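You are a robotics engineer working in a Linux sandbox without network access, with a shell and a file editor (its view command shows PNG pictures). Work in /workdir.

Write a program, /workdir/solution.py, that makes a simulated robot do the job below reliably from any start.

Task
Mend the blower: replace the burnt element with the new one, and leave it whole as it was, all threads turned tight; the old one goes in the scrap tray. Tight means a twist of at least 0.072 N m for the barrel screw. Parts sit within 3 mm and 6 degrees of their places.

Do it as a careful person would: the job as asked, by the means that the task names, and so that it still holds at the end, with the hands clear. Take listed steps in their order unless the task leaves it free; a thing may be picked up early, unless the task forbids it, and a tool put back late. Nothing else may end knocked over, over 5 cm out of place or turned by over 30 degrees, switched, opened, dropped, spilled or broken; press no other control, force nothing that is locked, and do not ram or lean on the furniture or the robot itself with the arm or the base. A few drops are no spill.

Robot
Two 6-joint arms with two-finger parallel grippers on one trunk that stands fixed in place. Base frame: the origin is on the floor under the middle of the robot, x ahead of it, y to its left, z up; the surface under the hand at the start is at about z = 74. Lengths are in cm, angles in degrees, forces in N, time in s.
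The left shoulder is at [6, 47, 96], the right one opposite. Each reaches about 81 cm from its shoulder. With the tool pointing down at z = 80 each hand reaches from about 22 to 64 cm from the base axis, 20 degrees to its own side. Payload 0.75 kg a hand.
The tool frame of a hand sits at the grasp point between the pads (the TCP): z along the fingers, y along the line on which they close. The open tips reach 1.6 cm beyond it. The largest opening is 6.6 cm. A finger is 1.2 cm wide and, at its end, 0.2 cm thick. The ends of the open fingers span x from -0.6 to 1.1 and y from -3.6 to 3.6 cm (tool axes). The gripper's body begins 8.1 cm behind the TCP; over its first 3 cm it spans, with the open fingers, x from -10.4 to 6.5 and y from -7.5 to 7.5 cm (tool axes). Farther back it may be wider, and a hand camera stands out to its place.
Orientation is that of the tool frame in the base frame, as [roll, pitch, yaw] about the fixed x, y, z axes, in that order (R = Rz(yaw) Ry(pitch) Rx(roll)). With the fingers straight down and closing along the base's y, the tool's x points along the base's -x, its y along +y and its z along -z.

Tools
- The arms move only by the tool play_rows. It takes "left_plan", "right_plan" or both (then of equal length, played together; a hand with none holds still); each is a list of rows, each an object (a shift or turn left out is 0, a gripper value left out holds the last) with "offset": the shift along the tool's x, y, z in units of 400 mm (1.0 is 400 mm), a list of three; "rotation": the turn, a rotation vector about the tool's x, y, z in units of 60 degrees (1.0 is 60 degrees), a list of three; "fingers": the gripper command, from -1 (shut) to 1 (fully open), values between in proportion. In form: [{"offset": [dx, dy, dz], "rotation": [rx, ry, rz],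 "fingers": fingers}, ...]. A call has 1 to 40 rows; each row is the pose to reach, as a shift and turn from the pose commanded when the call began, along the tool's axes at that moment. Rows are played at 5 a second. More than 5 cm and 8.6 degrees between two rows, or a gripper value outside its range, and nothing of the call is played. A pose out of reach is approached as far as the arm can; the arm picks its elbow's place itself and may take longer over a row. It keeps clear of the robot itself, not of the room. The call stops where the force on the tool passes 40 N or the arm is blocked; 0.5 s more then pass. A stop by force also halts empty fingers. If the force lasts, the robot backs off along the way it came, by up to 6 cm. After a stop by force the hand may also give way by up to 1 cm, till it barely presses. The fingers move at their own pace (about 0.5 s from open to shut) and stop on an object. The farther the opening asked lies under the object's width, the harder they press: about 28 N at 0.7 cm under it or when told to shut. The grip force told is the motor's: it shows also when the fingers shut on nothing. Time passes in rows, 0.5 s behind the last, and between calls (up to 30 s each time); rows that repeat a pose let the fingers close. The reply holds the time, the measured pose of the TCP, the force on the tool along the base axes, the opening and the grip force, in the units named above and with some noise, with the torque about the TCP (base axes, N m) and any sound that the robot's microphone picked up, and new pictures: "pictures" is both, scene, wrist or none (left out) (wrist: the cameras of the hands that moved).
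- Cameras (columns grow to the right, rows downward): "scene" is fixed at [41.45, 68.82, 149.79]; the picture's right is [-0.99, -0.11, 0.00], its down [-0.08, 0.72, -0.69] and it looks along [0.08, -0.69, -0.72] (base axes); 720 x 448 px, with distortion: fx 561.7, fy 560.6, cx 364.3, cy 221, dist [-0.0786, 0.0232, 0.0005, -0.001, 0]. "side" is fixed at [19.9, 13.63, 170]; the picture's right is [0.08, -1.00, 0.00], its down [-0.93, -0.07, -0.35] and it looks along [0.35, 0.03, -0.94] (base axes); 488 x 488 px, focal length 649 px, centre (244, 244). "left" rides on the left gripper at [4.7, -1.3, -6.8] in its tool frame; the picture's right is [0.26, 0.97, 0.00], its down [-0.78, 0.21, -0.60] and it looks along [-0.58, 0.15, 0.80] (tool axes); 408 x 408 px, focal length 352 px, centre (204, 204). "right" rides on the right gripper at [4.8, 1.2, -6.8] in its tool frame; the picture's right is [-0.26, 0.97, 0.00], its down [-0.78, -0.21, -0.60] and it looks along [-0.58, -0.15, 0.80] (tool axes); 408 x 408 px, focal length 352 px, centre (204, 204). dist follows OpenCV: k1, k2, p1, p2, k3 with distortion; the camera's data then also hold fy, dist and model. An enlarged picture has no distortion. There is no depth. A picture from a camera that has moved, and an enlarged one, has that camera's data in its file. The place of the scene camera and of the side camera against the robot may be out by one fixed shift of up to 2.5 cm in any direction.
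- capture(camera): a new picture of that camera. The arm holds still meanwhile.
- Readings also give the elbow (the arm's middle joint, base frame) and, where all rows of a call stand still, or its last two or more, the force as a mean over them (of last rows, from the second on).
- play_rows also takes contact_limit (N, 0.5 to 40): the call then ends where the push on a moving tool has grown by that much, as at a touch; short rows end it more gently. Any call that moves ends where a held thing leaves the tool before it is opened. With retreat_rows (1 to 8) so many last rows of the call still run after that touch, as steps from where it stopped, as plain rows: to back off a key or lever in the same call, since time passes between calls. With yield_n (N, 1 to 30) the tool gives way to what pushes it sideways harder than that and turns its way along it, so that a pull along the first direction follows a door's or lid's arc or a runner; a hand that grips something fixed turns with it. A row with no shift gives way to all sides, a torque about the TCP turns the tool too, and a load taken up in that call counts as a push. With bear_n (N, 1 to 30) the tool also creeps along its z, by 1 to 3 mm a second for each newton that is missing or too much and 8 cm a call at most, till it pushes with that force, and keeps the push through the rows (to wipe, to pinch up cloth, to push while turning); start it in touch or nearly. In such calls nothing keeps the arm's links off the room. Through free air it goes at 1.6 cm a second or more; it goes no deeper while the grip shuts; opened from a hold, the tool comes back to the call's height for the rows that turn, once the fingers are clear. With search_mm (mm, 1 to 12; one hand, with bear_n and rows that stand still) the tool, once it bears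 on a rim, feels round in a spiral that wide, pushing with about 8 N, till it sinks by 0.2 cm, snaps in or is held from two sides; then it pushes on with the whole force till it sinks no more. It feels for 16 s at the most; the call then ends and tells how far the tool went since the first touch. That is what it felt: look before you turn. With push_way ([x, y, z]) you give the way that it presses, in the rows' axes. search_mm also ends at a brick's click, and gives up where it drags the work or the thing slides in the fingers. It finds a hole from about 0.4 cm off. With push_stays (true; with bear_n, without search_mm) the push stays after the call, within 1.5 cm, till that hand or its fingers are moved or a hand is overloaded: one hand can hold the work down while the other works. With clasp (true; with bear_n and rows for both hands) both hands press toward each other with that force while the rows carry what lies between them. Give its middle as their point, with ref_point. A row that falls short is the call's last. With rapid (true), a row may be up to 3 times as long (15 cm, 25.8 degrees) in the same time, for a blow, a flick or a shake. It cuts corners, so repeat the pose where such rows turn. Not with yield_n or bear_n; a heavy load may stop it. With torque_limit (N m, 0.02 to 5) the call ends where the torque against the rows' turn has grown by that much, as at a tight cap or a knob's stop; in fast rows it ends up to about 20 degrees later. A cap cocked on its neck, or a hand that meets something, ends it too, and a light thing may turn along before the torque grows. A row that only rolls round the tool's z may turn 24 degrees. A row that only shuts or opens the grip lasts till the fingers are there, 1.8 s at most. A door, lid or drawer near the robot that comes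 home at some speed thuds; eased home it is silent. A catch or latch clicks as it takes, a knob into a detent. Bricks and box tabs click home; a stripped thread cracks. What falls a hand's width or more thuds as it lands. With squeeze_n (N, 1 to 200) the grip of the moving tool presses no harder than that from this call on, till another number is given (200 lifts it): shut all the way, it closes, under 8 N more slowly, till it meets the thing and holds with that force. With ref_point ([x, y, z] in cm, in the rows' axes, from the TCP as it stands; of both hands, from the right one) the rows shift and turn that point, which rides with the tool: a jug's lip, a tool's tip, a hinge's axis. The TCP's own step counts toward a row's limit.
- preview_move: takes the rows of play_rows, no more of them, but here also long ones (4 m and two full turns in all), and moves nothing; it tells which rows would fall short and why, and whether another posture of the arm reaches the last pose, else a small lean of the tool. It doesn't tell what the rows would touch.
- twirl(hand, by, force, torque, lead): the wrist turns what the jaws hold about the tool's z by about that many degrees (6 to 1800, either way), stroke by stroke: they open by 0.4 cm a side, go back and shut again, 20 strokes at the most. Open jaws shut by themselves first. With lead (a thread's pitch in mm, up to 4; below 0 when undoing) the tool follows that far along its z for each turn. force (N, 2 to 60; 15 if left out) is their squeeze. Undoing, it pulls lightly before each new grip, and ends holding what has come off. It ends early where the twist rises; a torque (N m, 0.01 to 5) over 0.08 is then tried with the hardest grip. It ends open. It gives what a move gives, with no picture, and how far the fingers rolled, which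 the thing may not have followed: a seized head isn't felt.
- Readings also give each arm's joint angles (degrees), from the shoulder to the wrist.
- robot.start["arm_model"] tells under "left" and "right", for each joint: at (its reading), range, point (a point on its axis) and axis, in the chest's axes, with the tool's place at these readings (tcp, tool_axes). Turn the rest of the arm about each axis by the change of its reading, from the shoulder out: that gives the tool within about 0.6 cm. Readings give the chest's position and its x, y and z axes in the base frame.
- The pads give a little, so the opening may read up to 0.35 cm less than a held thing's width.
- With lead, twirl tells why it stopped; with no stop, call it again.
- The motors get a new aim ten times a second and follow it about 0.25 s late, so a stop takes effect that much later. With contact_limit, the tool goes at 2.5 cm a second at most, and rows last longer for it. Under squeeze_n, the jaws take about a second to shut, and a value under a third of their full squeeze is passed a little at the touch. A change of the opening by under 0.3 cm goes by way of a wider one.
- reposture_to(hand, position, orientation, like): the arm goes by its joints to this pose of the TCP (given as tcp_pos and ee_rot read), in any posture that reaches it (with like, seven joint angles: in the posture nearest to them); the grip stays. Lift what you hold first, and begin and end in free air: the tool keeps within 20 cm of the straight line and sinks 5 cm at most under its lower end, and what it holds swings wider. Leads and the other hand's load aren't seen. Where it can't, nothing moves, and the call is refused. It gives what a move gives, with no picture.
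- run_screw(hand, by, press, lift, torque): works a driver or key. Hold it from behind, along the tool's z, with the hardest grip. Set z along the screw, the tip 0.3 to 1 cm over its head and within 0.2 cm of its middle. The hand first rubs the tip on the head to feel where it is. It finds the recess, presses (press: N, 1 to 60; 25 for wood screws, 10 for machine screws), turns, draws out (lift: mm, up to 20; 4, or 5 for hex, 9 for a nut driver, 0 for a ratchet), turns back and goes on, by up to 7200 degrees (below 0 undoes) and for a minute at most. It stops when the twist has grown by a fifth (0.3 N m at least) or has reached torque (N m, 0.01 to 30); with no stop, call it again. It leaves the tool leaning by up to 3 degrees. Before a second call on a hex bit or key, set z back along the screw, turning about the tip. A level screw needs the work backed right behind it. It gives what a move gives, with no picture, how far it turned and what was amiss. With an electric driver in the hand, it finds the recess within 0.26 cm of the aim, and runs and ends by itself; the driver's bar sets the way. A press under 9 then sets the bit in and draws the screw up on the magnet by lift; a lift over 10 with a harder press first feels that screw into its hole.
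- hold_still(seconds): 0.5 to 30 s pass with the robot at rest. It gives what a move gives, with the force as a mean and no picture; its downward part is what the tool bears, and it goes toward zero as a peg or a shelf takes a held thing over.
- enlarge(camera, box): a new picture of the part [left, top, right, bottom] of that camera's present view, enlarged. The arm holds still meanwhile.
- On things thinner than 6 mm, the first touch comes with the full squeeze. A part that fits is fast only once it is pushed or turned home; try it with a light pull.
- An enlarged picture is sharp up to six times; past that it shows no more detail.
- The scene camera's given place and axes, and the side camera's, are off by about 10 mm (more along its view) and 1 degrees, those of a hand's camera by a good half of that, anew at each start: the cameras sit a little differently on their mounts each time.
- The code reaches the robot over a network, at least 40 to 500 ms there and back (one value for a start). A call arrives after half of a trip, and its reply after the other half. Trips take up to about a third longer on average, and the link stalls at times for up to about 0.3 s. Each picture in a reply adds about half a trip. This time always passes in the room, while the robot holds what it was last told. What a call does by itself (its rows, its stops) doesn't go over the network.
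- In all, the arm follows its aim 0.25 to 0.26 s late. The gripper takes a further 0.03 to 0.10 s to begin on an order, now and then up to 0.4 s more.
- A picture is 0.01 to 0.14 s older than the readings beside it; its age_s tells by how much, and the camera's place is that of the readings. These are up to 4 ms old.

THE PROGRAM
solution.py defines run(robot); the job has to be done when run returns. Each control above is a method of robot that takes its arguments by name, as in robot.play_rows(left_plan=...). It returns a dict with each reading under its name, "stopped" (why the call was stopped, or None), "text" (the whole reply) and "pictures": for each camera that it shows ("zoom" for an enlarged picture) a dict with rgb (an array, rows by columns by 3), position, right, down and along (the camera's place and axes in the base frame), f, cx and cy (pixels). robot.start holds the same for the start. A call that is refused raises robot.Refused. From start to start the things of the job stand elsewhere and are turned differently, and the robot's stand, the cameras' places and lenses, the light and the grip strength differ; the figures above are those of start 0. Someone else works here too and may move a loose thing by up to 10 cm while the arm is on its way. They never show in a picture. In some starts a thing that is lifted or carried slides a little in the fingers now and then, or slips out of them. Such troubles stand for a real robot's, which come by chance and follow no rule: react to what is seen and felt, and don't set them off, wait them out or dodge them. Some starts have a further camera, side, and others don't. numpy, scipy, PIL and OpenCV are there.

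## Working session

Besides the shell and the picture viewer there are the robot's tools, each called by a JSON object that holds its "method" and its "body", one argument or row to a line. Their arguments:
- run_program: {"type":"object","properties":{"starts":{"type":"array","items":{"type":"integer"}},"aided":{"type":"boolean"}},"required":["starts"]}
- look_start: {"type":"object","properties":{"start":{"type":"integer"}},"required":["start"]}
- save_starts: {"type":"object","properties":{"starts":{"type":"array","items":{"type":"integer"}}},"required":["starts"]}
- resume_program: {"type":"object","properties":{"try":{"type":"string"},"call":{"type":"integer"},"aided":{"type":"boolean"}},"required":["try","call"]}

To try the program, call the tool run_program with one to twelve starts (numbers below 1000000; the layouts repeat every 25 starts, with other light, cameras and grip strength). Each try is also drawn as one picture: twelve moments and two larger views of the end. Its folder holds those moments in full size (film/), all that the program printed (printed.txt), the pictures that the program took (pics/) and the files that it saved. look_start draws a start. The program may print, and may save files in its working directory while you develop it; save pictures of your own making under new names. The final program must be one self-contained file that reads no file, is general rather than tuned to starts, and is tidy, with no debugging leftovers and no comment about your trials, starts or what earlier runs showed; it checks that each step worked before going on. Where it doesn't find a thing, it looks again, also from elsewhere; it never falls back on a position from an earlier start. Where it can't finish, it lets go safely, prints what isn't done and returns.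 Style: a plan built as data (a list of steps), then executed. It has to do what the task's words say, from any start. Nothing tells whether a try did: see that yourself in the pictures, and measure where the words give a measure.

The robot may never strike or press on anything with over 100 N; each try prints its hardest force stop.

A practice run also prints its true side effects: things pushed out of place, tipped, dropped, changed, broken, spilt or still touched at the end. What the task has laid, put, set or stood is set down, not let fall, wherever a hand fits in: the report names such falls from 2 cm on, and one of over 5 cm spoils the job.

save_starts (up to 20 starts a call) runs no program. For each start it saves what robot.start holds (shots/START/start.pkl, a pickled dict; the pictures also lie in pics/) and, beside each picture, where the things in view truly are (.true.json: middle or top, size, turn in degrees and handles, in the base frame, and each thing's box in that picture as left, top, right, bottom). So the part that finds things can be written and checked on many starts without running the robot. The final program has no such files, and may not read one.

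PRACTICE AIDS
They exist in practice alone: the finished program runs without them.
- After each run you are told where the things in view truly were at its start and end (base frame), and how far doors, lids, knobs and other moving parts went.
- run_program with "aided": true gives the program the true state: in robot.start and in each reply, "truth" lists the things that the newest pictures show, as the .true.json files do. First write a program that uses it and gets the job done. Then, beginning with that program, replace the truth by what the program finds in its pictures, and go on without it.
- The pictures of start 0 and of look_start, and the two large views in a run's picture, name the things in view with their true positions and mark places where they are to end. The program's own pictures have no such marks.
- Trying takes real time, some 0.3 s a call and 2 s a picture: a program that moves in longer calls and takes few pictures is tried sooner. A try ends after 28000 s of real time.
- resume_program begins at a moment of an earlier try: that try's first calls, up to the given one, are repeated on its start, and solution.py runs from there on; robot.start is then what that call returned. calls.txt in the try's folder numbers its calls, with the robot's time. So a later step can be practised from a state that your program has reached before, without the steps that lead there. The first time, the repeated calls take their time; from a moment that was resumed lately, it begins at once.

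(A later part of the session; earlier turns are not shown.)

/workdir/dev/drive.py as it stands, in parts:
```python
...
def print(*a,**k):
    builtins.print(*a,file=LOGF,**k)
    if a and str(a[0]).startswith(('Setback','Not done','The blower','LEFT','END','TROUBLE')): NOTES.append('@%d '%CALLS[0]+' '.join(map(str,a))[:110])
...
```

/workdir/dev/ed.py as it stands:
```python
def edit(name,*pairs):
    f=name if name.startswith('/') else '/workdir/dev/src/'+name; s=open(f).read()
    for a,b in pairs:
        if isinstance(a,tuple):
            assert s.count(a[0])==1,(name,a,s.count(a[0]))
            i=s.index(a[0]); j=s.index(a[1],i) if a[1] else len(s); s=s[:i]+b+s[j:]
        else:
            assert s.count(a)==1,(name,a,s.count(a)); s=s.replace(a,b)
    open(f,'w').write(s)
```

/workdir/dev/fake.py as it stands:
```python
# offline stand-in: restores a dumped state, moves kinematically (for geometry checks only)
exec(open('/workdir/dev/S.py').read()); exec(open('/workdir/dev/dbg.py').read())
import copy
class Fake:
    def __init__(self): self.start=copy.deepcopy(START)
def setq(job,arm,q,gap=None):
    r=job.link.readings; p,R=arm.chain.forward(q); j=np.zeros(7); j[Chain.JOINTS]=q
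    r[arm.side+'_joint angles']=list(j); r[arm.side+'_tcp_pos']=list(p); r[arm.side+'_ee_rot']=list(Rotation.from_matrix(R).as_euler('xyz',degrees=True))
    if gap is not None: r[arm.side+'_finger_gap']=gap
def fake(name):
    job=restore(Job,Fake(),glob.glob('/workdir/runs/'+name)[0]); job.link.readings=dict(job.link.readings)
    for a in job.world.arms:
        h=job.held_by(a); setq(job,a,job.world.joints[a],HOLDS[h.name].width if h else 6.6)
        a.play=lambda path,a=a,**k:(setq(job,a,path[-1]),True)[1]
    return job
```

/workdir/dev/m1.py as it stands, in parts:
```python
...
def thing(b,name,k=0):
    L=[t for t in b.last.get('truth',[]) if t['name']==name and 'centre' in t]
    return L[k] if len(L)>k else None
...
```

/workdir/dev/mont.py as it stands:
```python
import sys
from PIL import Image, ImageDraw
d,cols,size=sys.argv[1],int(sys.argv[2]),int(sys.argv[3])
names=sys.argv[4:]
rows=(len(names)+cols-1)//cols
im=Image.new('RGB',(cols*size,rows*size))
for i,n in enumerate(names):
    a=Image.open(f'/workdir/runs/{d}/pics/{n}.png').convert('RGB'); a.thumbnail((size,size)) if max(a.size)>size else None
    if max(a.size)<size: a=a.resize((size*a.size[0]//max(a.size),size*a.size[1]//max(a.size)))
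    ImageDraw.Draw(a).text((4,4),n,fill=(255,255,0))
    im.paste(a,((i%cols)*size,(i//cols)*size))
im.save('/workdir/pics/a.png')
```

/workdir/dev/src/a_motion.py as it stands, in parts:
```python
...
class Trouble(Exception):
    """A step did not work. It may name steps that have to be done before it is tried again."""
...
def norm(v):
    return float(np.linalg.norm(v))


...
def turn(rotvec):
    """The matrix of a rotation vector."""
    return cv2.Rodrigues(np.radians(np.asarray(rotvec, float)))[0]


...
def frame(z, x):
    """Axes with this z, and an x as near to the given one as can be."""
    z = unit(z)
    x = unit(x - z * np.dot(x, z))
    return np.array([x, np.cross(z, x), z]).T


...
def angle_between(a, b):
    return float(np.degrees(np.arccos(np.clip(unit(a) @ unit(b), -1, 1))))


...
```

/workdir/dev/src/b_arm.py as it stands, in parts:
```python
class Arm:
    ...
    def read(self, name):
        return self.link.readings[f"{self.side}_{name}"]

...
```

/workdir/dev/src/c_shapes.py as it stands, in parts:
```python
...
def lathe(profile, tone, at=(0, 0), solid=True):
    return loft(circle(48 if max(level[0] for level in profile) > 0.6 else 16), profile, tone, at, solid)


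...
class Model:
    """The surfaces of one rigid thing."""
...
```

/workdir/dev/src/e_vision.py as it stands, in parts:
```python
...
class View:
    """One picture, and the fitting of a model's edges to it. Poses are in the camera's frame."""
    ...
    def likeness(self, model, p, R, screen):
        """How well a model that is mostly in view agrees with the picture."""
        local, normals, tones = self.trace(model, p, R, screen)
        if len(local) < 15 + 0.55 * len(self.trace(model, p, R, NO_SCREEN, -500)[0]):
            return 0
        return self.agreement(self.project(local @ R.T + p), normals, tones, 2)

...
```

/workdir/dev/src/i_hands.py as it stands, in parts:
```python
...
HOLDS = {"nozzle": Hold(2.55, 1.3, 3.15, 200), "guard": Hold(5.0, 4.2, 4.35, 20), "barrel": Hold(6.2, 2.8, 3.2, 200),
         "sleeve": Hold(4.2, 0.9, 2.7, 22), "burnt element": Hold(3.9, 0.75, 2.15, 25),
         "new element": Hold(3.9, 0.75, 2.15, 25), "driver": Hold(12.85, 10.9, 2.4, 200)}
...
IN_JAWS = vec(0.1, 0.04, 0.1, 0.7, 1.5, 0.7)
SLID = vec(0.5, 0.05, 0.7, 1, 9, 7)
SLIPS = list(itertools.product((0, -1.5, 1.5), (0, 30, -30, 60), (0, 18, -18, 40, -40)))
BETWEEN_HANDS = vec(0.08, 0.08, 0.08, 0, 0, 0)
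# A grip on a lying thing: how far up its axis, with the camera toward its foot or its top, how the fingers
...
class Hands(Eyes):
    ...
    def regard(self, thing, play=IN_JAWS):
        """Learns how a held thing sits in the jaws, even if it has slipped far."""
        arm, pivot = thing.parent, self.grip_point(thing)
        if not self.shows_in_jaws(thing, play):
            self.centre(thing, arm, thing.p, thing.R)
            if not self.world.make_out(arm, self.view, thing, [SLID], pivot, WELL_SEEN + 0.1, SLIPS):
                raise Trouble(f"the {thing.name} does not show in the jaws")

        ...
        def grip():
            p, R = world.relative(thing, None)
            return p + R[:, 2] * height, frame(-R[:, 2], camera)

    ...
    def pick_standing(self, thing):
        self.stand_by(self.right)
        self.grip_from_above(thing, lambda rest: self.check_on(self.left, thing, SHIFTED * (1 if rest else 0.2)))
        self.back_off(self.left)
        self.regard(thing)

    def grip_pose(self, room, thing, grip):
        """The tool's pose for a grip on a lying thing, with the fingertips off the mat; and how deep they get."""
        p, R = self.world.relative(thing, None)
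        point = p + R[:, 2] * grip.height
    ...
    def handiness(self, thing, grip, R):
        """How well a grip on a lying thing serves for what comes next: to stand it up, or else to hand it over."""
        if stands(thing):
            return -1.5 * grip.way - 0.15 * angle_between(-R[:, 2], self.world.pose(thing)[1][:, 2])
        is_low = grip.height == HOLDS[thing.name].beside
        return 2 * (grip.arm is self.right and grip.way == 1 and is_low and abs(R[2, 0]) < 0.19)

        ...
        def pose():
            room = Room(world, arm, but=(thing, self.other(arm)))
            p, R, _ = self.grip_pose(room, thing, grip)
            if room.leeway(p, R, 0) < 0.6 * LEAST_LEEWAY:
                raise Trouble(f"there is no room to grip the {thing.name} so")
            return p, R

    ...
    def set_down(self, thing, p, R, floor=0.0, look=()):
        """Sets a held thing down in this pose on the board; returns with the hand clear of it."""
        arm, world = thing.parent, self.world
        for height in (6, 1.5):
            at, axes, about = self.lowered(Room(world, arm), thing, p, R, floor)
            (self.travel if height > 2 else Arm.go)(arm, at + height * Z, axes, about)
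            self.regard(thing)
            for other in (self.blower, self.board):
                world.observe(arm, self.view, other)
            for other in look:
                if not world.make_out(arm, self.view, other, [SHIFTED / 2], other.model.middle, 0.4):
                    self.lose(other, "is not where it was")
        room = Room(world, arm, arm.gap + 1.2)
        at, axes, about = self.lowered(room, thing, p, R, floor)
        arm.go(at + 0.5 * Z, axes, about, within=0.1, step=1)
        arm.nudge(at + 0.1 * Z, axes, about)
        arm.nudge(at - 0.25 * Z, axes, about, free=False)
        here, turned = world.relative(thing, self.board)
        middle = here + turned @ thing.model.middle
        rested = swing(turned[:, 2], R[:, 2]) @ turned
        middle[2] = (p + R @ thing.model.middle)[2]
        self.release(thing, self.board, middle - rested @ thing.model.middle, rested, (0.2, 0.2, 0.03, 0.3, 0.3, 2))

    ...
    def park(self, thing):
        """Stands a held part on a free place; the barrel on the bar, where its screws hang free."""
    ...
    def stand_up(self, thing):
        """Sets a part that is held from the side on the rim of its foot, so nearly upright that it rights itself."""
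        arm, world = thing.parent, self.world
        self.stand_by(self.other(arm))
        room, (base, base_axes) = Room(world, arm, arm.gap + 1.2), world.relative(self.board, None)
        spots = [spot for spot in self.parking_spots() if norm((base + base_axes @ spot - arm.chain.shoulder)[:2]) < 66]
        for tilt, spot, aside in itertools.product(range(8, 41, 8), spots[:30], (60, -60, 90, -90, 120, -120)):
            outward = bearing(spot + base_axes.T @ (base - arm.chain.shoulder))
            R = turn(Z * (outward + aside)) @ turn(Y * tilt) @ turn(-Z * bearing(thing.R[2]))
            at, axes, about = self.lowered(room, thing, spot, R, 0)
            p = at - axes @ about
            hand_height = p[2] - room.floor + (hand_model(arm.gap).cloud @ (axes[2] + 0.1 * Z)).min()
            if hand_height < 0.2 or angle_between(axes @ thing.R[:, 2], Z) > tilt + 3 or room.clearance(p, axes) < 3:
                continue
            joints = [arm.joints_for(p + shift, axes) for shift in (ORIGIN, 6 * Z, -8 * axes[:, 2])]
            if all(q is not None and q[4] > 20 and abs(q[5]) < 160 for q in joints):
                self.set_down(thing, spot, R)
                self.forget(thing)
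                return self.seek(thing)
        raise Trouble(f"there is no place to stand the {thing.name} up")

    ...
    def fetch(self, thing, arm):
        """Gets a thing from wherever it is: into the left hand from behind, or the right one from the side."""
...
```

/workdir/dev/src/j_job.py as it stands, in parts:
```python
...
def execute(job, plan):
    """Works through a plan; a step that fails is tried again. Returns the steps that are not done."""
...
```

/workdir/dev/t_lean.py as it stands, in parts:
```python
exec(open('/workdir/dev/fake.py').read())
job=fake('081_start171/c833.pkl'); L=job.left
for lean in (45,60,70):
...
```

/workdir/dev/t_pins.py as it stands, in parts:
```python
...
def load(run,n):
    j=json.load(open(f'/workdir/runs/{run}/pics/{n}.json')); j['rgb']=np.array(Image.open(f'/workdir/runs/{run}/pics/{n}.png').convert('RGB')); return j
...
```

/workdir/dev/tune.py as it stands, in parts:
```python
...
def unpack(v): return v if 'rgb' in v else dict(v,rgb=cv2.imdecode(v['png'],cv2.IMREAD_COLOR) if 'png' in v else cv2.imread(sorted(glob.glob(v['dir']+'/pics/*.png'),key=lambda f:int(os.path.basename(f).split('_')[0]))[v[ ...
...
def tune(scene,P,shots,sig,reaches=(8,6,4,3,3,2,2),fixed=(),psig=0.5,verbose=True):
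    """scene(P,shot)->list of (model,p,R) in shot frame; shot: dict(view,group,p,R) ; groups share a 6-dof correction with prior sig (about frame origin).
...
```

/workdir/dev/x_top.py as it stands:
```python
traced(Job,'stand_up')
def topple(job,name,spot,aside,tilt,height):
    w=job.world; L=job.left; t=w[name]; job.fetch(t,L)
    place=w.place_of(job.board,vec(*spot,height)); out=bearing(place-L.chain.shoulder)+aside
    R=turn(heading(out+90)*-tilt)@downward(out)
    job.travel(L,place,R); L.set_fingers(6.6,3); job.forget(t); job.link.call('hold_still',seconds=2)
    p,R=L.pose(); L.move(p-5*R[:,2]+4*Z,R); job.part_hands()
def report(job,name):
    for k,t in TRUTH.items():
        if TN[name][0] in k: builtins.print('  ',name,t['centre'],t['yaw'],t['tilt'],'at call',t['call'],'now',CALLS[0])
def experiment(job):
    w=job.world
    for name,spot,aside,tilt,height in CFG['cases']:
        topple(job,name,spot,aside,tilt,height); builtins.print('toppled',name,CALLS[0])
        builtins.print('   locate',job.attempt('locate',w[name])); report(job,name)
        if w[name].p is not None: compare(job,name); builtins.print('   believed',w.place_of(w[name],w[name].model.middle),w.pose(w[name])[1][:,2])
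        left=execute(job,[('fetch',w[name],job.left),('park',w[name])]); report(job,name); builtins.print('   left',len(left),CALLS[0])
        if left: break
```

View /workdir/pics/a.png

```bash
cd /workdir; mv dev/mont.py dev/mt.py; cat dev/show.py; sed -n 1,30p dev/tune.py; grep -n "mont" dev/*.py | head -20
```

```text
# python3 dev/show.py run cols size call...   (overlay of logged views; no calls: all)
exec(open('/workdir/dev/tune.py').read())
run=(glob.glob('/workdir/runs/'+sys.argv[1])+glob.glob('/workdir/runs/%s*'%sys.argv[1]))[0]; L=pickle.load(open(run+'/log.pkl','rb')); sel=sys.argv[4:]
def want(c): return not sel or any((int(s.split('-')[0])<=c<=int(s.split('-')[-1])) for s in sel)
ims=[];lab=[]
for e in L:
    if not want(e['call']): continue
    v=View(unpack(e['view'])); names=[i[0] for i in e['items']]
    items=[((SKETCHES if n in e.get('sketch',[]) else MODELS)[n],*pr) for n,pr in e['all'].items() if n in names]; extra=[(MODELS[n],*pr) for n,pr in e['all'].items() if n not in names]
    for side,(g,p,R) in zip(('left','right'),e['hands']): (items if side+' hand' in names else extra).append((hand_model(g),p,R))
    if os.environ.get('RAW'): items=items[:0]; ims.append(v.rgb.astype(np.uint8))
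    else: ims.append(overlay(v,items,scale=int(sys.argv[3])/v.size.max(),extra=extra,gamma=.8))
    lab.append('%d %s '%(e['call'],e['arm'][0])+' '.join('%s%.0f'%(i[0][:3],100*i[5]) for i in e['items'] if i[5] is not None))
mont(ims,'/workdir/pics/a.png',int(sys.argv[2]),int(sys.argv[3]),lab)
import sys,json,os
sys.path.insert(0,'/workdir/dev')
exec(open('/workdir/dev/S.py').read())
from mont import mont
def unpack(v): return v if 'rgb' in v else dict(v,rgb=cv2.imdecode(v['png'],cv2.IMREAD_COLOR) if 'png' in v else cv2.imread(sorted(glob.glob(v['dir']+'/pics/*.png'),key=lambda f:int(os.path.basename(f).split('_')[0]))[v['back']])[...,::-1].copy())
def loadpic(f):
    p=json.load(open(f[:-4]+'.json')); p['rgb']=cv2.imread(f)[...,::-1].copy(); return p
COL={RAGGED:(255,160,200),ANY:(255,255,0),PALE:(255,255,255),DARK:(0,255,255),WARM:(255,0,0),COOL:(0,0,255),GREEN:(0,255,0),NOT_GREEN:(255,0,255)}
NOSCREEN=np.zeros((0,4,3))
def faces_of(items):
    F=[m.quads[m.solid&m.facing(-R.T@p)]@R.T+p for m,p,R in items]
    return np.concatenate(F) if F else NOSCREEN
def overlay(view,items,scale=2,gamma=.7,crop=None,extra=[],pad=20):
    im=(255*(view.rgb/255)**gamma).astype(np.uint8); P=[];T=[]
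    for k,(m,p,R) in enumerate(items):
        loc,n,t=view.trace(m,p,R,Screen(faces_of([x for j,x in enumerate(items) if j!=k]+extra),NOSCREEN),most=700)
        P.append(view.project(loc@R.T+p));T.append(t)
    x0=y0=0
    if crop is not None:
        Q=np.vstack([P[k] for k in crop])
        if len(Q):
            c=(Q.min(0)+Q.max(0))/2;h=int(min(np.ptp(Q,axis=0).max()/2+pad,view.size.min()/2-1)); c=np.clip(c,h,view.size-h-1).astype(int)
            x0,y0=c-h; im=im[y0:y0+2*h,x0:x0+2*h]; scale=scale*408/(2*h)
    im=cv2.resize(im,None,fx=scale,fy=scale,interpolation=cv2.INTER_CUBIC)
    for p,t in zip(np.vstack(P),np.concatenate(T)):
        q=(p-[x0,y0]+.5)*scale-.5
        cv2.circle(im,(int(q[0]*16),int(q[1]*16)),10,COL[t],-1,cv2.LINE_AA,4)
    return im
def anchor(model,loc):
    a,b=model.ends[:,0],model.ends[:,1]; d=b-a; L=np.maximum((d*d).sum(1),1e-9)
dev/fails.py:13:mont(ims,'/workdir/pics/a.png',cols,size,lab)
dev/q1.py:16:    from mont import mont
dev/q1.py:20:    mont(O,'/workdir/pics/a.png',6,260)
dev/q2.py:12:mont(ims,'/workdir/pics/a.png',4,330,lab)
dev/q3.py:5:mont(ims,'/workdir/pics/a.png',8,165,lab)
dev/rect.py:3:from mont import *
dev/refit.py:24:    mont(ims,'/workdir/pics/a.png',int(cols),int(size),lab)
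dev/show.py:14:mont(ims,'/workdir/pics/a.png',int(sys.argv[2]),int(sys.argv[3]),lab)
dev/t_123.py:19:mont(ims,'/workdir/pics/a.png',3,500,lab)
dev/t_at.py:10:mont(ims,'/workdir/pics/a.png',int(cols),int(size),lab)
dev/t_drv.py:22:mont(ims,'pics/a.png',6,330)
dev/t_drv2.py:23:    mont([overlay(s['view'],at(s,scene(P,s)),crop=[0],pad=8) for s in shots[1:9]],'pics/a.png',4,480)
dev/t_drv3.py:21:    mont([overlay(s['view'],at(s,scene(P,s)),crop=[0],pad=8) for s in shots],'pics/a.png',4,480)
dev/t_el.py:28:mont([overlay(s['view'],at(s,scene(P,s)),crop=[0],pad=8) for s in shots[1::2]],'pics/a.png',3,600)
dev/t_fing.py:31:mont([overlay(s['view'],[(hand(P,s['gap']),s['p'],s['R'])]) for s in shots[0:24:2]],'pics/a.png',4,450)
dev/t_hand.py:23:mont([draw(s['view'],scene(P,s)[0][0],s['p'],s['R'],Screen(s['things'],s['screen']),400) for s in S],'pics/a.png',4,400)
dev/t_holes.py:16:mont(ims,'/workdir/pics/a.png',6,250,lab)
dev/t_inner.py:32:mont([overlay(s['view'],at(s,scene(P,s)),extra=[],gamma=.9) for s in shots],'pics/a.png',5,400)
dev/t_inner2.py:11:mont([overlay(s['view'],at(s,scene(P,s)),extra=[],gamma=.9) for s in [shots[k] for k in(2,3,4,10,13,16)]],'pics/a.png',3,640)
dev/t_low.py:11:mont(ims,'/workdir/pics/a.png',int(cols),int(size),lab)
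```

```bash
cd /workdir; cat > dev/mont.py <<'E'
import numpy as np
from PIL import Image, ImageDraw
def mont(ims,path,cols,size,lab=None):
    out=Image.new('RGB',(cols*size,(len(ims)+cols-1)//cols*size))
    for i,a in enumerate(ims):
        a=Image.fromarray(np.asarray(a,np.uint8)); s=size/max(a.size); a=a.resize((round(a.size[0]*s),round(a.size[1]*s)))
        if lab: d=ImageDraw.Draw(a); d.rectangle((0,0,6*len(lab[i][:60])+4,12),fill=0); d.text((2,0),lab[i][:60],fill=(255,255,0))
        out.paste(a,(i%cols*size,i//cols*size))
    out.save(path)
E
python3 dev/show.py 087_start171 5 320 858-895 956-971
```

```text
(no output)
```

View /workdir/pics/a.png

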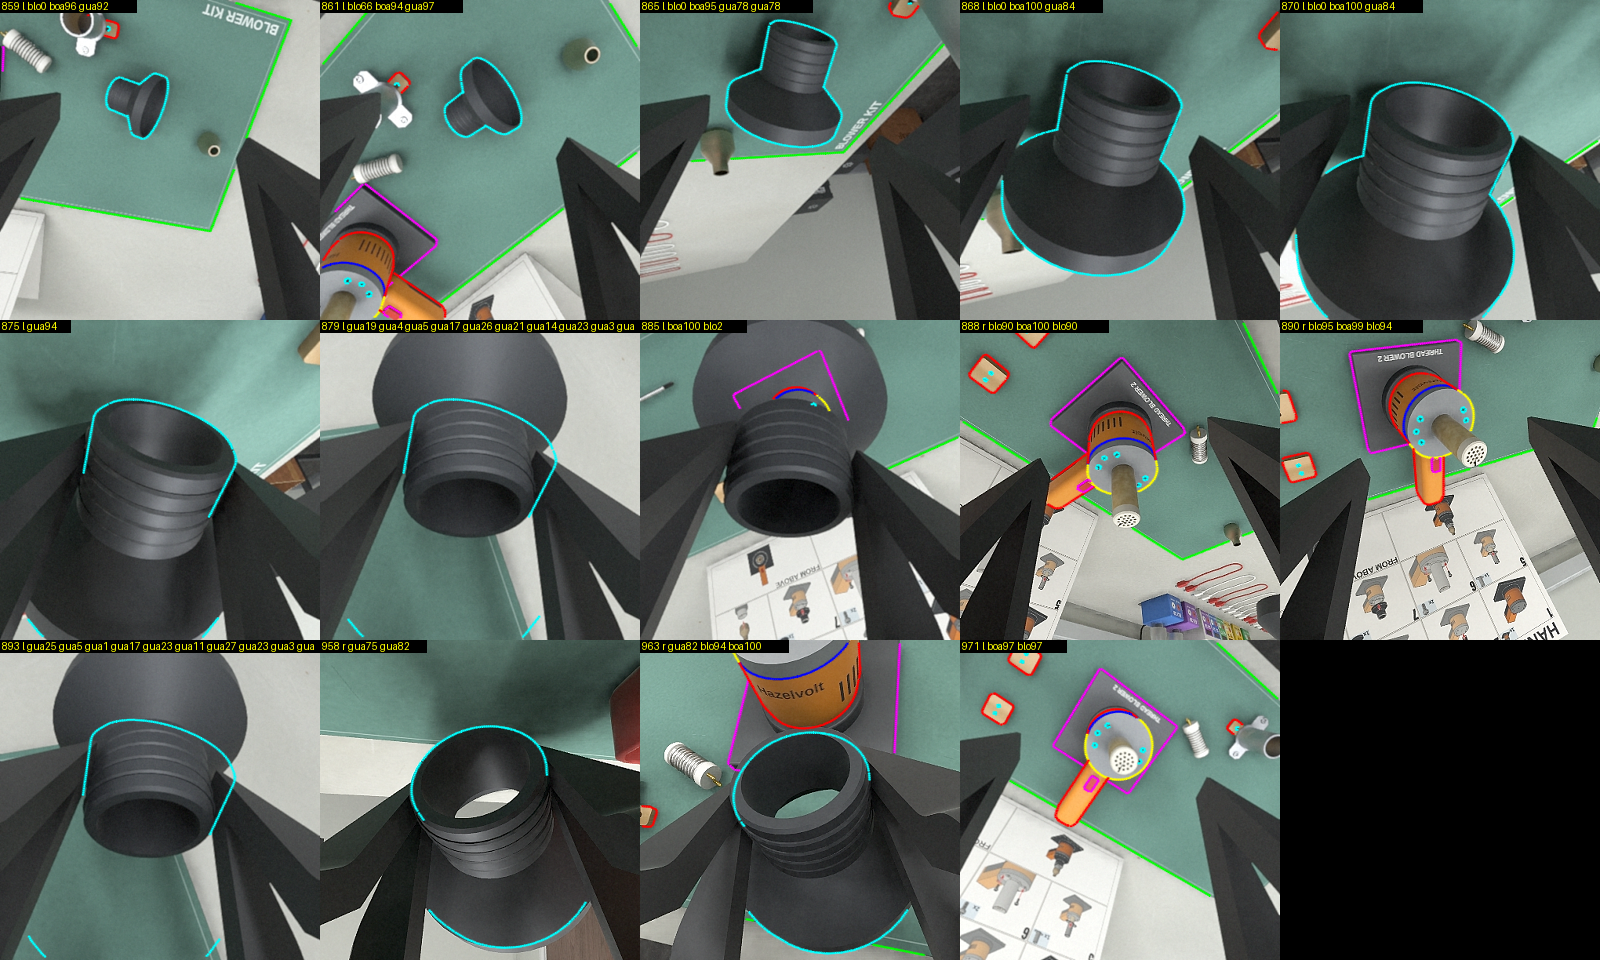

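```bash
cd /workdir; python3 - <<'E'
exec(open('/workdir/dev/ed.py').read())
edit('i_hands.py',
('''SLIPS = list(itertools.product((0, -1.5, 1.5), (0, 30, -30, 60), (0, 18, -18, 40, -40)))
''','''SLIPS = [*itertools.product((0, -1.5, 1.5), (0, 30, -30, 60), (0, 18, -18, 40, -40)),
         *itertools.product([0], [0], [*range(60, 301, 20)])]
'''),
("return -1.5 * grip.way - 0.15 * angle_between(-R[:, 2], self.world.pose(thing)[1][:, 2])",
 "askew = angle_between(-R[:, 2], self.world.pose(thing)[1][:, 2])\n            return 3 * (grip.arm is self.left) - 1.5 * grip.way - 0.15 * askew"),
('''        arm, world = thing.parent, self.world
        for height in (6, 1.5):
''','''        arm, world, axis = thing.parent, self.world, thing.R[:, 2]
        for height in (6, 1.5):
'''),
('''            self.regard(thing)
            for other in (self.blower, self.board):
''','''            self.regard(thing)
            if angle_between(axis, thing.R[:, 2]) > 45:
                raise Trouble(f"the {thing.name} has swung round in the jaws")
            for other in (self.blower, self.board):
'''),
("q is not None and q[4] > 20 and abs(q[5]) < 160","q is not None and abs(q[0]) < 66 and q[4] > 20 and abs(q[5]) < 160"),
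("spots[:30]","spots[:60]"))
E
python3 dev/lint.py
cat > dev/t_up.py <<'E'
exec(open('/workdir/dev/fake.py').read())
for name in ('guard','nozzle'):
  for side in ('left','right'):
    for way in (-1,1):
      for ang in (60,75,90,112):
        job=fake('081_start171/c833.pkl'); w=job.world; A=getattr(job,side); t=w[name]
        a=turn(Y*way*ang)@-Z; R=frame(a,Y); w.put(t,A,-a*HOLDS[name].beside,R,IN_JAWS); setq(job,A,A.q,HOLDS[name].width)
        out=[]; job.set_down=lambda th,p,R:out.append((p,angle_between(R[:,2],Z),angle_between((R@th.R.T)[:,2],-Z))); job.seek=lambda th:None
        t0=time.time()
        try: job.stand_up(t)
        except Trouble as e: out.append(str(e))
        print(name,side,way,ang,a,out,'%.1f'%(time.time()-t0))
E
python3 dev/t_up.py | sed 's/np.float64//g; s/array//g'
```

```text
unused look_over None
2375 lines; longest 120 ; over 120: 0
guard left -1 60 [ 0.87  0.   -0.5 ] [(([10., 30.,  0.]), 7.999999999999981, 51.99999999999999)] 0.5
guard left -1 75 [ 0.97  0.   -0.26] [(([10., 30.,  0.]), 15.999999999999995, 59.00000000000001)] 0.9
guard left -1 90 [ 1.  0. -0.] [(([10., 30.,  0.]), 32.0, 58.00000000000001)] 2.8
guard left -1 112 [0.93 0.   0.37] ['there is no place to stand the guard up'] 3.9
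guard left 1 60 [-0.87  0.   -0.5 ] [(([10., 30.,  0.]), 7.999999999999981, 51.99999999999999)] 0.0
guard left 1 75 [-0.97  0.   -0.26] [(([ 6., 26.,  0.]), 7.999999999999981, 67.0)] 0.1
guard left 1 90 [-1.  0. -0.] [(([10., 30.,  0.]), 23.99999999999999, 65.99999999999999)] 1.9
guard left 1 112 [-0.93  0.    0.37] [(([10., 30.,  0.]), 39.99999999999999, 72.00000000000001)] 3.6
guard right -1 60 [ 0.87  0.   -0.5 ] [(([-14.,  -8.,   0.]), 24.000000000000004, 36.0)] 8.6
guard right -1 75 [ 0.97  0.   -0.26] [(([-14.,  -8.,   0.]), 32.0, 43.0)] 9.0
guard right -1 90 [ 1.  0. -0.] [(([-14.,  -8.,   0.]), 39.99999999999999, 50.00000000000001)] 7.7
guard right -1 112 [0.93 0.   0.37] ['there is no place to stand the guard up'] 5.7
guard right 1 60 [-0.87  0.   -0.5 ] [(([-14.,  -8.,   0.]), 24.000000000000004, 36.0)] 8.7
guard right 1 75 [-0.97  0.   -0.26] [(([-14.,  -8.,   0.]), 32.0, 43.0)] 10.8
guard right 1 90 [-1.  0. -0.] [(([-14.,  -8.,   0.]), 39.99999999999999, 50.00000000000001)] 7.7
guard right 1 112 [-0.93  0.    0.37] ['there is no place to stand the guard up'] 6.1
nozzle left -1 60 [ 0.87  0.   -0.5 ] [(([-4., 36.,  0.]), 15.999999999999995, 43.999999999999986)] 0.7
nozzle left -1 75 [ 0.97  0.   -0.26] [(([-4., 36.,  0.]), 32.0, 43.0)] 1.9
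nozzle left -1 90 [ 1.  0. -0.] ['there is no place to stand the nozzle up'] 3.1
nozzle left -1 112 [0.93 0.   0.37] ['there is no place to stand the nozzle up'] 3.2
nozzle left 1 60 [-0.87  0.   -0.5 ] [(([-4., 36.,  0.]), 23.99999999999999, 36.0)] 1.8
nozzle left 1 75 [-0.97  0.   -0.26] [(([-4., 36.,  0.]), 31.99999999999999, 42.99999999999999)] 2.6
nozzle left 1 90 [-1.  0. -0.] ['there is no place to stand the nozzle up'] 4.4
nozzle left 1 112 [-0.93  0.    0.37] ['there is no place to stand the nozzle up'] 4.4
nozzle right -1 60 [ 0.87  0.   -0.5 ] [(([-14.,  -6.,   0.]), 31.99999999999999, 27.999999999999996)] 8.8
nozzle right -1 75 [ 0.97  0.   -0.26] [(([-14.,  -6.,   0.]), 39.99999999999999, 35.0)] 7.6
nozzle right -1 90 [ 1.  0. -0.] ['there is no place to stand the nozzle up'] 5.1
nozzle right -1 112 [0.93 0.   0.37] ['there is no place to stand the nozzle up'] 4.8
nozzle right 1 60 [-0.87  0.   -0.5 ] [(([-14.,  -8.,   0.]), 31.99999999999999, 27.999999999999996)] 5.6
nozzle right 1 75 [-0.97  0.   -0.26] [(([-14.,  -8.,   0.]), 39.99999999999999, 35.0)] 5.8
nozzle right 1 90 [-1.  0. -0.] ['there is no place to stand the nozzle up'] 4.7
nozzle right 1 112 [-0.93  0.    0.37] ['there is no place to stand the nozzle up'] 5.4
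```

```bash
cd /workdir; python3 - <<'E'
s=open('dev/x_top.py').read()
s=s.replace("left=execute(job,[('fetch',w[name],job.left),('park',w[name])])","left=execute(job,[('refetch',name)])")
s+='''def refetch(self,name):
    self.fetch(self.world[name],self.left); self.park(self.world[name])
Job.refetch=refetch; MOST_SETBACKS=3
'''
open('dev/x_top.py','w').write(s)
E
echo '{"verb":1,"cap":900,"state":"081_start171/c833.pkl","exp":"x_top.py","cases":[["nozzle",[-6,28],-90,50,5],["guard",[-4,26],90,60,9]]}' > dev/cfg.json
```

```text
(no output)
```

{"method": "resume_program", "body": {
  "try": "081_start171",
  "call": 833,
  "aided": true
}}

```text
start 171: the program ran to its end; ended at 1206 s after 95 calls; force stops 0; side effects: none; picture: runs/088_start171/film.png
truly, at the start (base frame, cm): ceramic diffuser middle [40.5, 19.0, 90.4], turned -90.0 degrees; steel barrel middle [40.5, 19.0, 88.1], turned -90.0 degrees; heat guard middle [40.5, 19.0, 87.3], turned -90.0 degrees; new element middle [33.7, 29.0, 76.0], turned 153.0 degrees; nozzle middle [40.5, 19.0, 93.5], turned -90.0 degrees; scrap tray top [46.0, -11.0, 75.3], turned -90.0 degrees; cross screwdriver middle [29.0, -5.0, 76.4], turned 90.0 degrees; hand blower middle [44.3, 19.0, 79.8], turned -90.0 degrees; scrap tray middle [46.0, -11.0, 76.3], turned -90.0 degrees; blower kit board middle [39.0, 19.0, 74.9], turned -90.0 degrees; blower leaflet middle [68.6, 12.4, 87.3], turned -88.0 degrees
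truly, at the end (base frame, cm): mica sleeve middle [40.7, 18.8, 87.3], turned -90.0 degrees; ceramic diffuser middle [40.6, 18.9, 90.4], turned -90.0 degrees; steel barrel middle [29.1, 36.0, 79.3], turned 179.0 degrees; heat guard middle [50.7, 49.2, 77.8], turned -89.0 degrees; new element middle [33.9, 28.9, 76.1], turned 153.0 degrees; barrel screw middle [32.1, 36.0, 75.7], turned -160.0 degrees; barrel screw middle [25.9, 36.0, 75.7], turned 5.0 degrees; nozzle middle [35.3, 49.1, 76.4], turned -1.0 degrees; scrap tray top [46.1, -11.1, 75.3], turned -90.0 degrees; hand blower middle [44.4, 18.8, 79.8], turned -90.0 degrees; blower kit board middle [39.1, 18.9, 74.9], turned -90.0 degrees; cross screwdriver middle [29.3, -5.0, 76.4], turned 89.0 degrees; scrap tray middle [46.1, -11.1, 76.3], turned -90.0 degrees; blower leaflet middle [68.6, 12.4, 87.3], turned -88.0 degrees
toppled nozzle 855
   locate None
   nozzle [35.3, 49.1, 76.4] -1.0 110 at call 862 now 862
   believed [23.72 58.38 76.58] [-0.09 -1.   -0.  ]
   nozzle [35.3, 49.1, 76.4] -1.0 110 at call 928 now 928
   left 1 928
@865 Setback in 'refetch nozzle': the nozzle is not where it was
@884 Setback in 'refetch nozzle': the nozzle is not where it was
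@902 Setback in 'refetch nozzle': the nozzle is not where it was
@920 Setback in 'refetch nozzle': the nozzle is not where it was
@928 END call 928 real 140 wall 02:13:27 cpu 26 cwd /workdir/runs/088_start171 MB 221 {'play_rows': [62.0, 91.0, 15
```

```bash
cd /workdir; cut -c1-220 runs/088_start171/log.txt; python3 dev/show.py 088_start171 8 200
```

```text
wall 02:11:10
resumed /workdir/runs/081_start171/c833.pkl
  > 833 pick_standing nozzle
   shut 847 left nozzle gap [3.13] h 2.61 off [-0.04 -0.02 -0.  ] axis [ 0.  0. -1.]
STEP - locate <<run_path>.Thing object at 0x7f3ebafea470> call 855 t 1077.9 real 34
  > 855 locate nozzle
  > 855 check_blower
  > 858 seek nozzle
   = 862 nozzle err[-11.58   9.28   0.18] tilt 90.1/110 yaw -95/-1.0
STEP - refetch nozzle call 862 t 1087.5 real 45
  > 862 pick_lying nozzle
   grip left [  1.3   -1.   -30.   -11.     4.75   1.6 ] depth 0.94 lean 32 leeway 0.50 at [-16.63  39.39   1.64] -95 cpu 0.8
   at refetch:20 > fetch:439 > pick_lying:194 > close_in:60 > <lambda>:194 > check_on:199 > lose:184 call 865
Setback in 'refetch nozzle': the nozzle is not where it was
STEP - recover call 865 t 1094.9 real 52
  > 872 check_blower
STEP - refetch nozzle call 874 t 1111.2 real 65
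  > 874 locate nozzle
  > 874 check_blower
  > 877 seek nozzle
  > 881 pick_lying nozzle
   grip left [ 1.3   1.   30.    0.    4.75  1.6 ] depth 1.59 lean 30 leeway 0.50 at [-17.74  35.84   1.64] 76 cpu 0.6
   at refetch:20 > fetch:439 > pick_lying:194 > close_in:60 > <lambda>:194 > check_on:199 > lose:184 call 884
Setback in 'refetch nozzle': the nozzle is not where it was
STEP - recover call 884 t 1128.7 real 82
  > 890 check_blower
STEP - refetch nozzle call 892 t 1142.7 real 91
  > 892 locate nozzle
  > 892 check_blower
  > 895 seek nozzle
  > 899 pick_lying nozzle
   grip left [  1.3   -1.   -30.    11.     4.75   1.6 ] depth 0.86 lean 32 leeway 0.50 at [-17.82  36.25   1.63] 75 cpu 0.7
   at refetch:20 > fetch:439 > pick_lying:194 > close_in:60 > <lambda>:194 > check_on:199 > lose:184 call 902
Setback in 'refetch nozzle': the nozzle is not where it was
STEP - recover call 902 t 1160.3 real 106
  > 908 check_blower
STEP - refetch nozzle call 910 t 1173.4 real 113
  > 910 locate nozzle
  > 910 check_blower
  > 913 seek nozzle
  > 917 pick_lying nozzle
   grip left [ 1.3   1.   30.    0.    4.75  1.6 ] depth 1.59 lean 30 leeway 0.50 at [-17.7   35.74   1.66] 66 cpu 0.6
   at refetch:20 > fetch:439 > pick_lying:194 > close_in:60 > <lambda>:194 > check_on:199 > lose:184 call 920
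Setback in 'refetch nozzle': the nozzle is not where it was
STEP - recover call 920 t 1191.4 real 131
  > 926 check_blower
END call 928 real 140 wall 02:13:27 cpu 26 cwd /workdir/runs/088_start171 MB 221 {'play_rows': [62.0, 91.0, 151.0], 'capture': [24.0, 12.0, 0.0], 'hold_still': [5.0, 6.0, 12.0], 'enlarge': [4.0, 3.0, 0.0]}
```

View /workdir/pics/a.png

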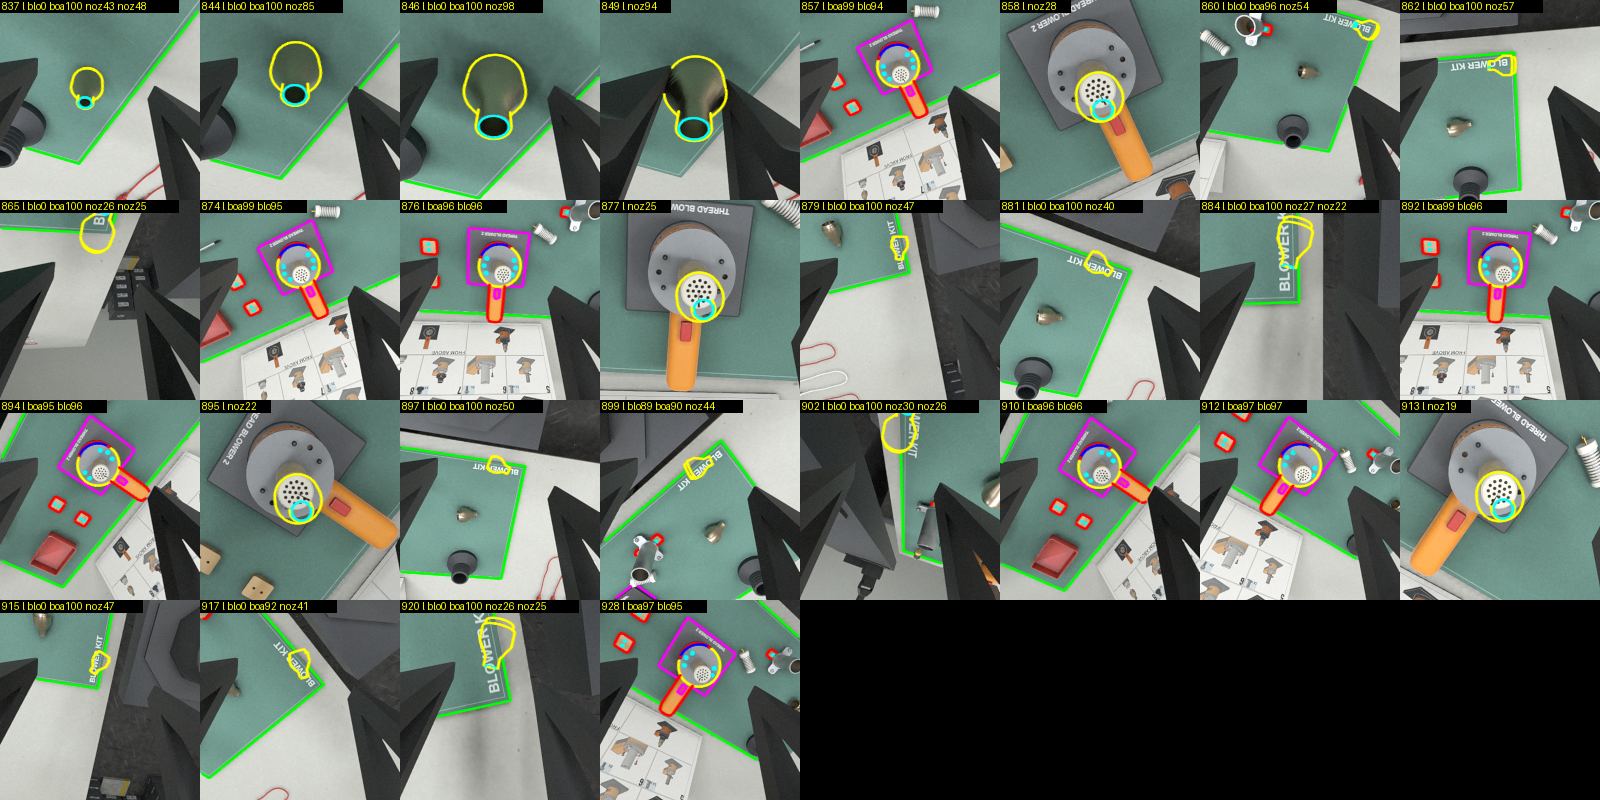

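```bash
cd /workdir; cat > dev/t_noz.py <<'E'
exec(open('/workdir/dev/tune.py').read())
def noz(tone,mark=DARK):
    return Model(lathe([(0, 0), (1.4, 0), (1.4, 0.58), (1.647, 0.58), (1.647, 1.97), (0.74, 3.4), (0.75, 4.39),(0.637, 4.4, mark), (0, 4.4)], tone))
M={'any':noz(ANY),'warm':noz(WARM),'ng':noz(NOT_GREEN)}
for run in sys.argv[1:]:
    d='/workdir/runs/'+run; L=pickle.load(open(d+'/log.pkl','rb')); out=[]
    for e in L:
        it=[i for i in e['items'] if i[0]=='nozzle']
        if not it or 'board' not in e['all'] or 'nozzle' not in e['all']: continue
        p,R=e['all']['nozzle']; pb,Rb=e['all']['board']; rel=Rb.T@(p-pb)
        if rel[2]>2 or norm(p)<14: continue
        v=View(unpack(e['view'])); s=''
        for k,m in M.items():
            st,_,f,c=v.fit(m,p,R,np.diag(vec(.2,.2,.2,1,1,1)**2),NO_SCREEN); s+=' %s %.2f/%.2f'%(k,f,v.likeness(m,p+st[:3],turn(st[3:])@R,NO_SCREEN))
        print(run,e['call'],'d %.0f'%norm(p),s)
E
python3 dev/t_noz.py 088_start171 081_start150 081_start152 081_start155 081_start160 081_start162 081_start163 081_start166 081_start169 081_start172 081_start173 080_start126 080_start131 080_start133 080_start134 080_start135 080_start137 080_start138 080_start139
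```

```text
088_start171 837 d 20  any 0.62/0.51 warm 0.95/0.60 ng 0.63/0.48
088_start171 860 d 41  any 0.51/0.34 warm 0.10/0.02 ng 0.13/0.05
088_start171 862 d 31  any 0.51/0.30 warm 0.06/0.03 ng 0.11/0.05
088_start171 865 d 20  any 0.23/0.17 warm 0.06/0.07 ng 0.09/0.08
088_start171 879 d 37  any 0.48/0.39 warm 0.07/0.12 ng 0.18/0.15
088_start171 881 d 30  any 0.40/0.36 warm 0.19/0.12 ng 0.21/0.16
088_start171 884 d 19  any 0.21/0.22 warm 0.07/0.06 ng 0.13/0.08
088_start171 897 d 38  any 0.54/0.41 warm 0.20/0.13 ng 0.24/0.17
088_start171 899 d 30  any 0.39/0.31 warm 0.11/0.09 ng 0.20/0.12
088_start171 902 d 21  any 0.26/0.26 warm 0.05/0.06 ng 0.11/0.13
088_start171 915 d 37  any 0.44/0.34 warm 0.20/0.12 ng 0.27/0.16
088_start171 917 d 30  any 0.48/0.27 warm 0.04/0.10 ng 0.17/0.14
088_start171 920 d 19  any 0.24/0.21 warm 0.05/0.08 ng 0.11/0.10
081_start150 1115 d 20  any 0.50/0.50 warm 0.94/0.56 ng 0.54/0.45
081_start152 1326 d 20  any 0.58/0.47 warm 0.84/0.58 ng 0.56/0.48
081_start155 1208 d 19  any 0.61/0.49 warm 0.96/0.58 ng 0.65/0.49
081_start160 1087 d 19  any 0.72/0.52 warm 0.97/0.62 ng 0.60/0.51
081_start162 1123 d 19  any 0.75/0.39 warm 0.96/0.59 ng 0.62/0.49
081_start163 1409 d 20  any 0.64/0.47 warm 0.94/0.59 ng 0.56/0.48
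081_start166 1170 d 20  any 0.54/0.52 warm 0.98/0.60 ng 0.65/0.50
081_start169 1096 d 20  any 0.49/0.42 warm 0.83/0.56 ng 0.59/0.45
081_start172 1172 d 20  any 0.52/0.50 warm 0.96/0.57 ng 0.62/0.47
081_start173 1369 d 19  any 0.57/0.50 warm 0.99/0.63 ng 0.66/0.51
080_start126 1158 d 20  any 0.64/0.50 warm 0.94/0.57 ng 0.55/0.45
080_start131 1130 d 20  any 0.63/0.50 warm 0.95/0.59 ng 0.61/0.49
080_start133 1279 d 21  any 0.92/0.40 warm 0.91/0.56 ng 0.53/0.46
080_start134 1278 d 20  any 0.45/0.45 warm 0.80/0.55 ng 0.39/0.45
080_start137 1267 d 20  any 0.62/0.42 warm 0.88/0.54 ng 0.60/0.46
080_start138 1432 d 20  any 0.68/0.52 warm 0.96/0.62 ng 0.64/0.49
080_start139 1235 d 19  any 0.64/0.51 warm 0.97/0.59 ng 0.65/0.49
```

```bash
cd /workdir; sed -i "s/if rel\[2\]>2 or norm(p)<14: continue/if rel[2]>.5 or norm(p)>14 or e['gap']<5: continue/; s/,'ng':noz(NOT_GREEN)//; s/NO_SCREEN); s+=/Screen(NOSCREEN,faces_of([(hand_model(e['hands'][0][0]),*e['hands'][0][1:])]))); s+=' d[%.2f %.2f]'%tuple((R.T@st[:3])[:2])+/" dev/t_noz.py; python3 dev/t_noz.py 088_start171 081_start150 081_start152 081_start155 081_start160 081_start162 081_start163 081_start166 081_start169 081_start172 081_start173 080_start126 080_start131 080_start133 080_start134 080_start135 080_start137 080_start138 080_start139; grep -n "SHOWN_ON_MAT\|SKETCHES\|needed" dev/src/h_look.py dev/src/i_hands.py dev/src/j_job.py
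```

```text
088_start171 844 d 13  d[0.01 0.00] any 0.87/0.46 d[0.01 0.00] warm 0.68/0.53
088_start171 846 d 11  d[-0.00 -0.00] any 0.99/0.55 d[0.00 0.00] warm 0.67/0.53
081_start150 1118 d 13  d[0.00 -0.00] any 0.88/0.52 d[0.00 0.01] warm 0.78/0.51
081_start150 1121 d 11  d[0.00 -0.00] any 0.96/0.57 d[0.00 0.00] warm 0.66/0.51
081_start152 1330 d 13  d[0.01 0.01] any 0.88/0.41 d[0.02 0.01] warm 0.84/0.57
081_start152 1333 d 10  d[0.00 0.00] any 0.98/0.51 d[0.01 0.01] warm 0.74/0.55
081_start155 1211 d 12  d[0.01 0.00] any 0.97/0.55 d[0.01 0.00] warm 0.72/0.55
081_start155 1213 d 10  d[0.00 -0.00] any 0.95/0.61 d[0.00 -0.00] warm 0.72/0.50
081_start160 1090 d 13  d[0.01 0.00] any 0.97/0.48 d[0.01 -0.00] warm 0.78/0.55
081_start160 1093 d 10  d[0.00 -0.00] any 0.99/0.60 d[0.01 0.00] warm 0.67/0.53
081_start162 1128 d 12  d[0.00 0.00] any 0.95/0.47 d[0.02 0.01] warm 0.75/0.52
081_start162 1130 d 10  d[0.00 0.00] any 0.98/0.53 d[0.01 0.01] warm 0.61/0.51
081_start163 1412 d 13  d[0.01 0.00] any 0.93/0.49 d[0.02 0.01] warm 0.75/0.52
081_start163 1415 d 10  d[0.00 0.00] any 0.99/0.52 d[0.00 0.00] warm 0.61/0.53
081_start166 1173 d 13  d[-0.00 -0.00] any 0.97/0.50 d[0.01 0.00] warm 0.76/0.54
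081_start166 1176 d 11  d[-0.00 -0.00] any 0.96/0.64 d[0.01 -0.00] warm 0.56/0.50
081_start169 1101 d 13  d[-0.00 -0.00] any 0.82/0.46 d[0.01 0.01] warm 0.62/0.51
081_start169 1104 d 11  d[-0.00 -0.00] any 0.98/0.59 d[0.01 0.00] warm 0.66/0.50
081_start172 1177 d 13  d[0.00 0.00] any 0.97/0.49 d[0.00 0.00] warm 0.77/0.53
081_start172 1179 d 10  d[0.00 0.00] any 0.98/0.58 d[0.01 0.00] warm 0.64/0.48
081_start173 1372 d 12  d[-0.00 -0.00] any 0.97/0.53 d[0.00 -0.00] warm 0.85/0.59
081_start173 1375 d 10  d[-0.00 0.00] any 0.99/0.54 d[0.00 -0.00] warm 0.82/0.57
080_start126 1163 d 13  d[0.00 -0.00] any 0.89/0.47 d[0.01 0.01] warm 0.73/0.52
080_start126 1165 d 11  d[0.00 -0.00] any 0.96/0.53 d[0.00 0.01] warm 0.59/0.50
080_start131 1133 d 14  d[0.01 0.00] any 0.90/0.49 d[0.01 0.01] warm 0.70/0.53
080_start131 1135 d 11  d[0.00 -0.00] any 0.95/0.57 d[0.01 0.00] warm 0.68/0.51
080_start133 1282 d 13  d[0.00 -0.00] any 0.87/0.47 d[0.01 0.01] warm 0.74/0.53
080_start133 1284 d 11  d[0.00 -0.00] any 0.97/0.52 d[0.01 0.00] warm 0.61/0.51
080_start134 1281 d 13  d[0.00 -0.00] any 0.77/0.40 d[0.01 0.00] warm 0.64/0.53
080_start134 1287 d 10  d[0.01 -0.00] any 0.94/0.47 d[0.02 0.01] warm 0.57/0.53
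080_start137 1270 d 13  d[0.00 0.00] any 0.94/0.48 d[0.01 0.00] warm 0.73/0.51
080_start137 1273 d 10  d[0.00 0.00] any 0.95/0.53 d[0.00 0.01] warm 0.64/0.50
080_start138 1435 d 13  d[0.01 0.00] any 0.96/0.49 d[0.01 0.00] warm 0.79/0.54
080_start138 1438 d 11  d[0.00 0.00] any 1.00/0.53 d[0.01 -0.00] warm 0.68/0.55
080_start139 1239 d 12  d[0.00 0.00] any 0.94/0.46 d[0.01 0.00] warm 0.79/0.54
080_start139 1242 d 10  d[0.00 0.00] any 0.98/0.58 d[0.01 0.00] warm 0.73/0.53
dev/src/h_look.py:35:SHOWN_ON_MAT = collections.defaultdict(lambda: WELL_SEEN, nozzle=0.37)
dev/src/h_look.py:150:        thing.parent, thing.model = self.board, SKETCHES.get(thing.name, thing.model)
dev/src/h_look.py:152:        last, needed = (thing.p, thing.R), SHOWN_ON_MAT[thing.name]
dev/src/h_look.py:158:            if arm and world.find(arm, self.view, thing, RESTS[thing.name], places[free], needed):
dev/src/h_look.py:166:                if arm and world.make_out(arm, self.view, thing, [SHIFTED / 2], thing.model.middle, needed):
dev/src/h_look.py:197:        needed = SHOWN_ON_MAT[thing.name]
dev/src/h_look.py:198:        if not self.world.make_out(arm, self.view, thing, (play, 3 * play), thing.model.middle, needed):
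dev/src/h_look.py:203:        world, middle, thing.model = self.world, thing.model.middle, SKETCHES[thing.name]
dev/src/i_hands.py:167:            needed = max(LEAST_LEEWAY, (best + cost) / 20)
dev/src/i_hands.py:168:            leeway = room_for(grip.arm, grip.opening).leeway(p, R, needed) if needed < 0.5 else 0
dev/src/i_hands.py:169:            if leeway > needed:
dev/src/i_hands.py:372:        return any(self.world.make_out(taker, self.view, thing, [play], self.grip_point(thing), needed)
dev/src/i_hands.py:373:                   for play, needed in ((IN_JAWS + BETWEEN_HANDS, 0.5), (SLID + 2 * BETWEEN_HANDS, 0.6)))
```

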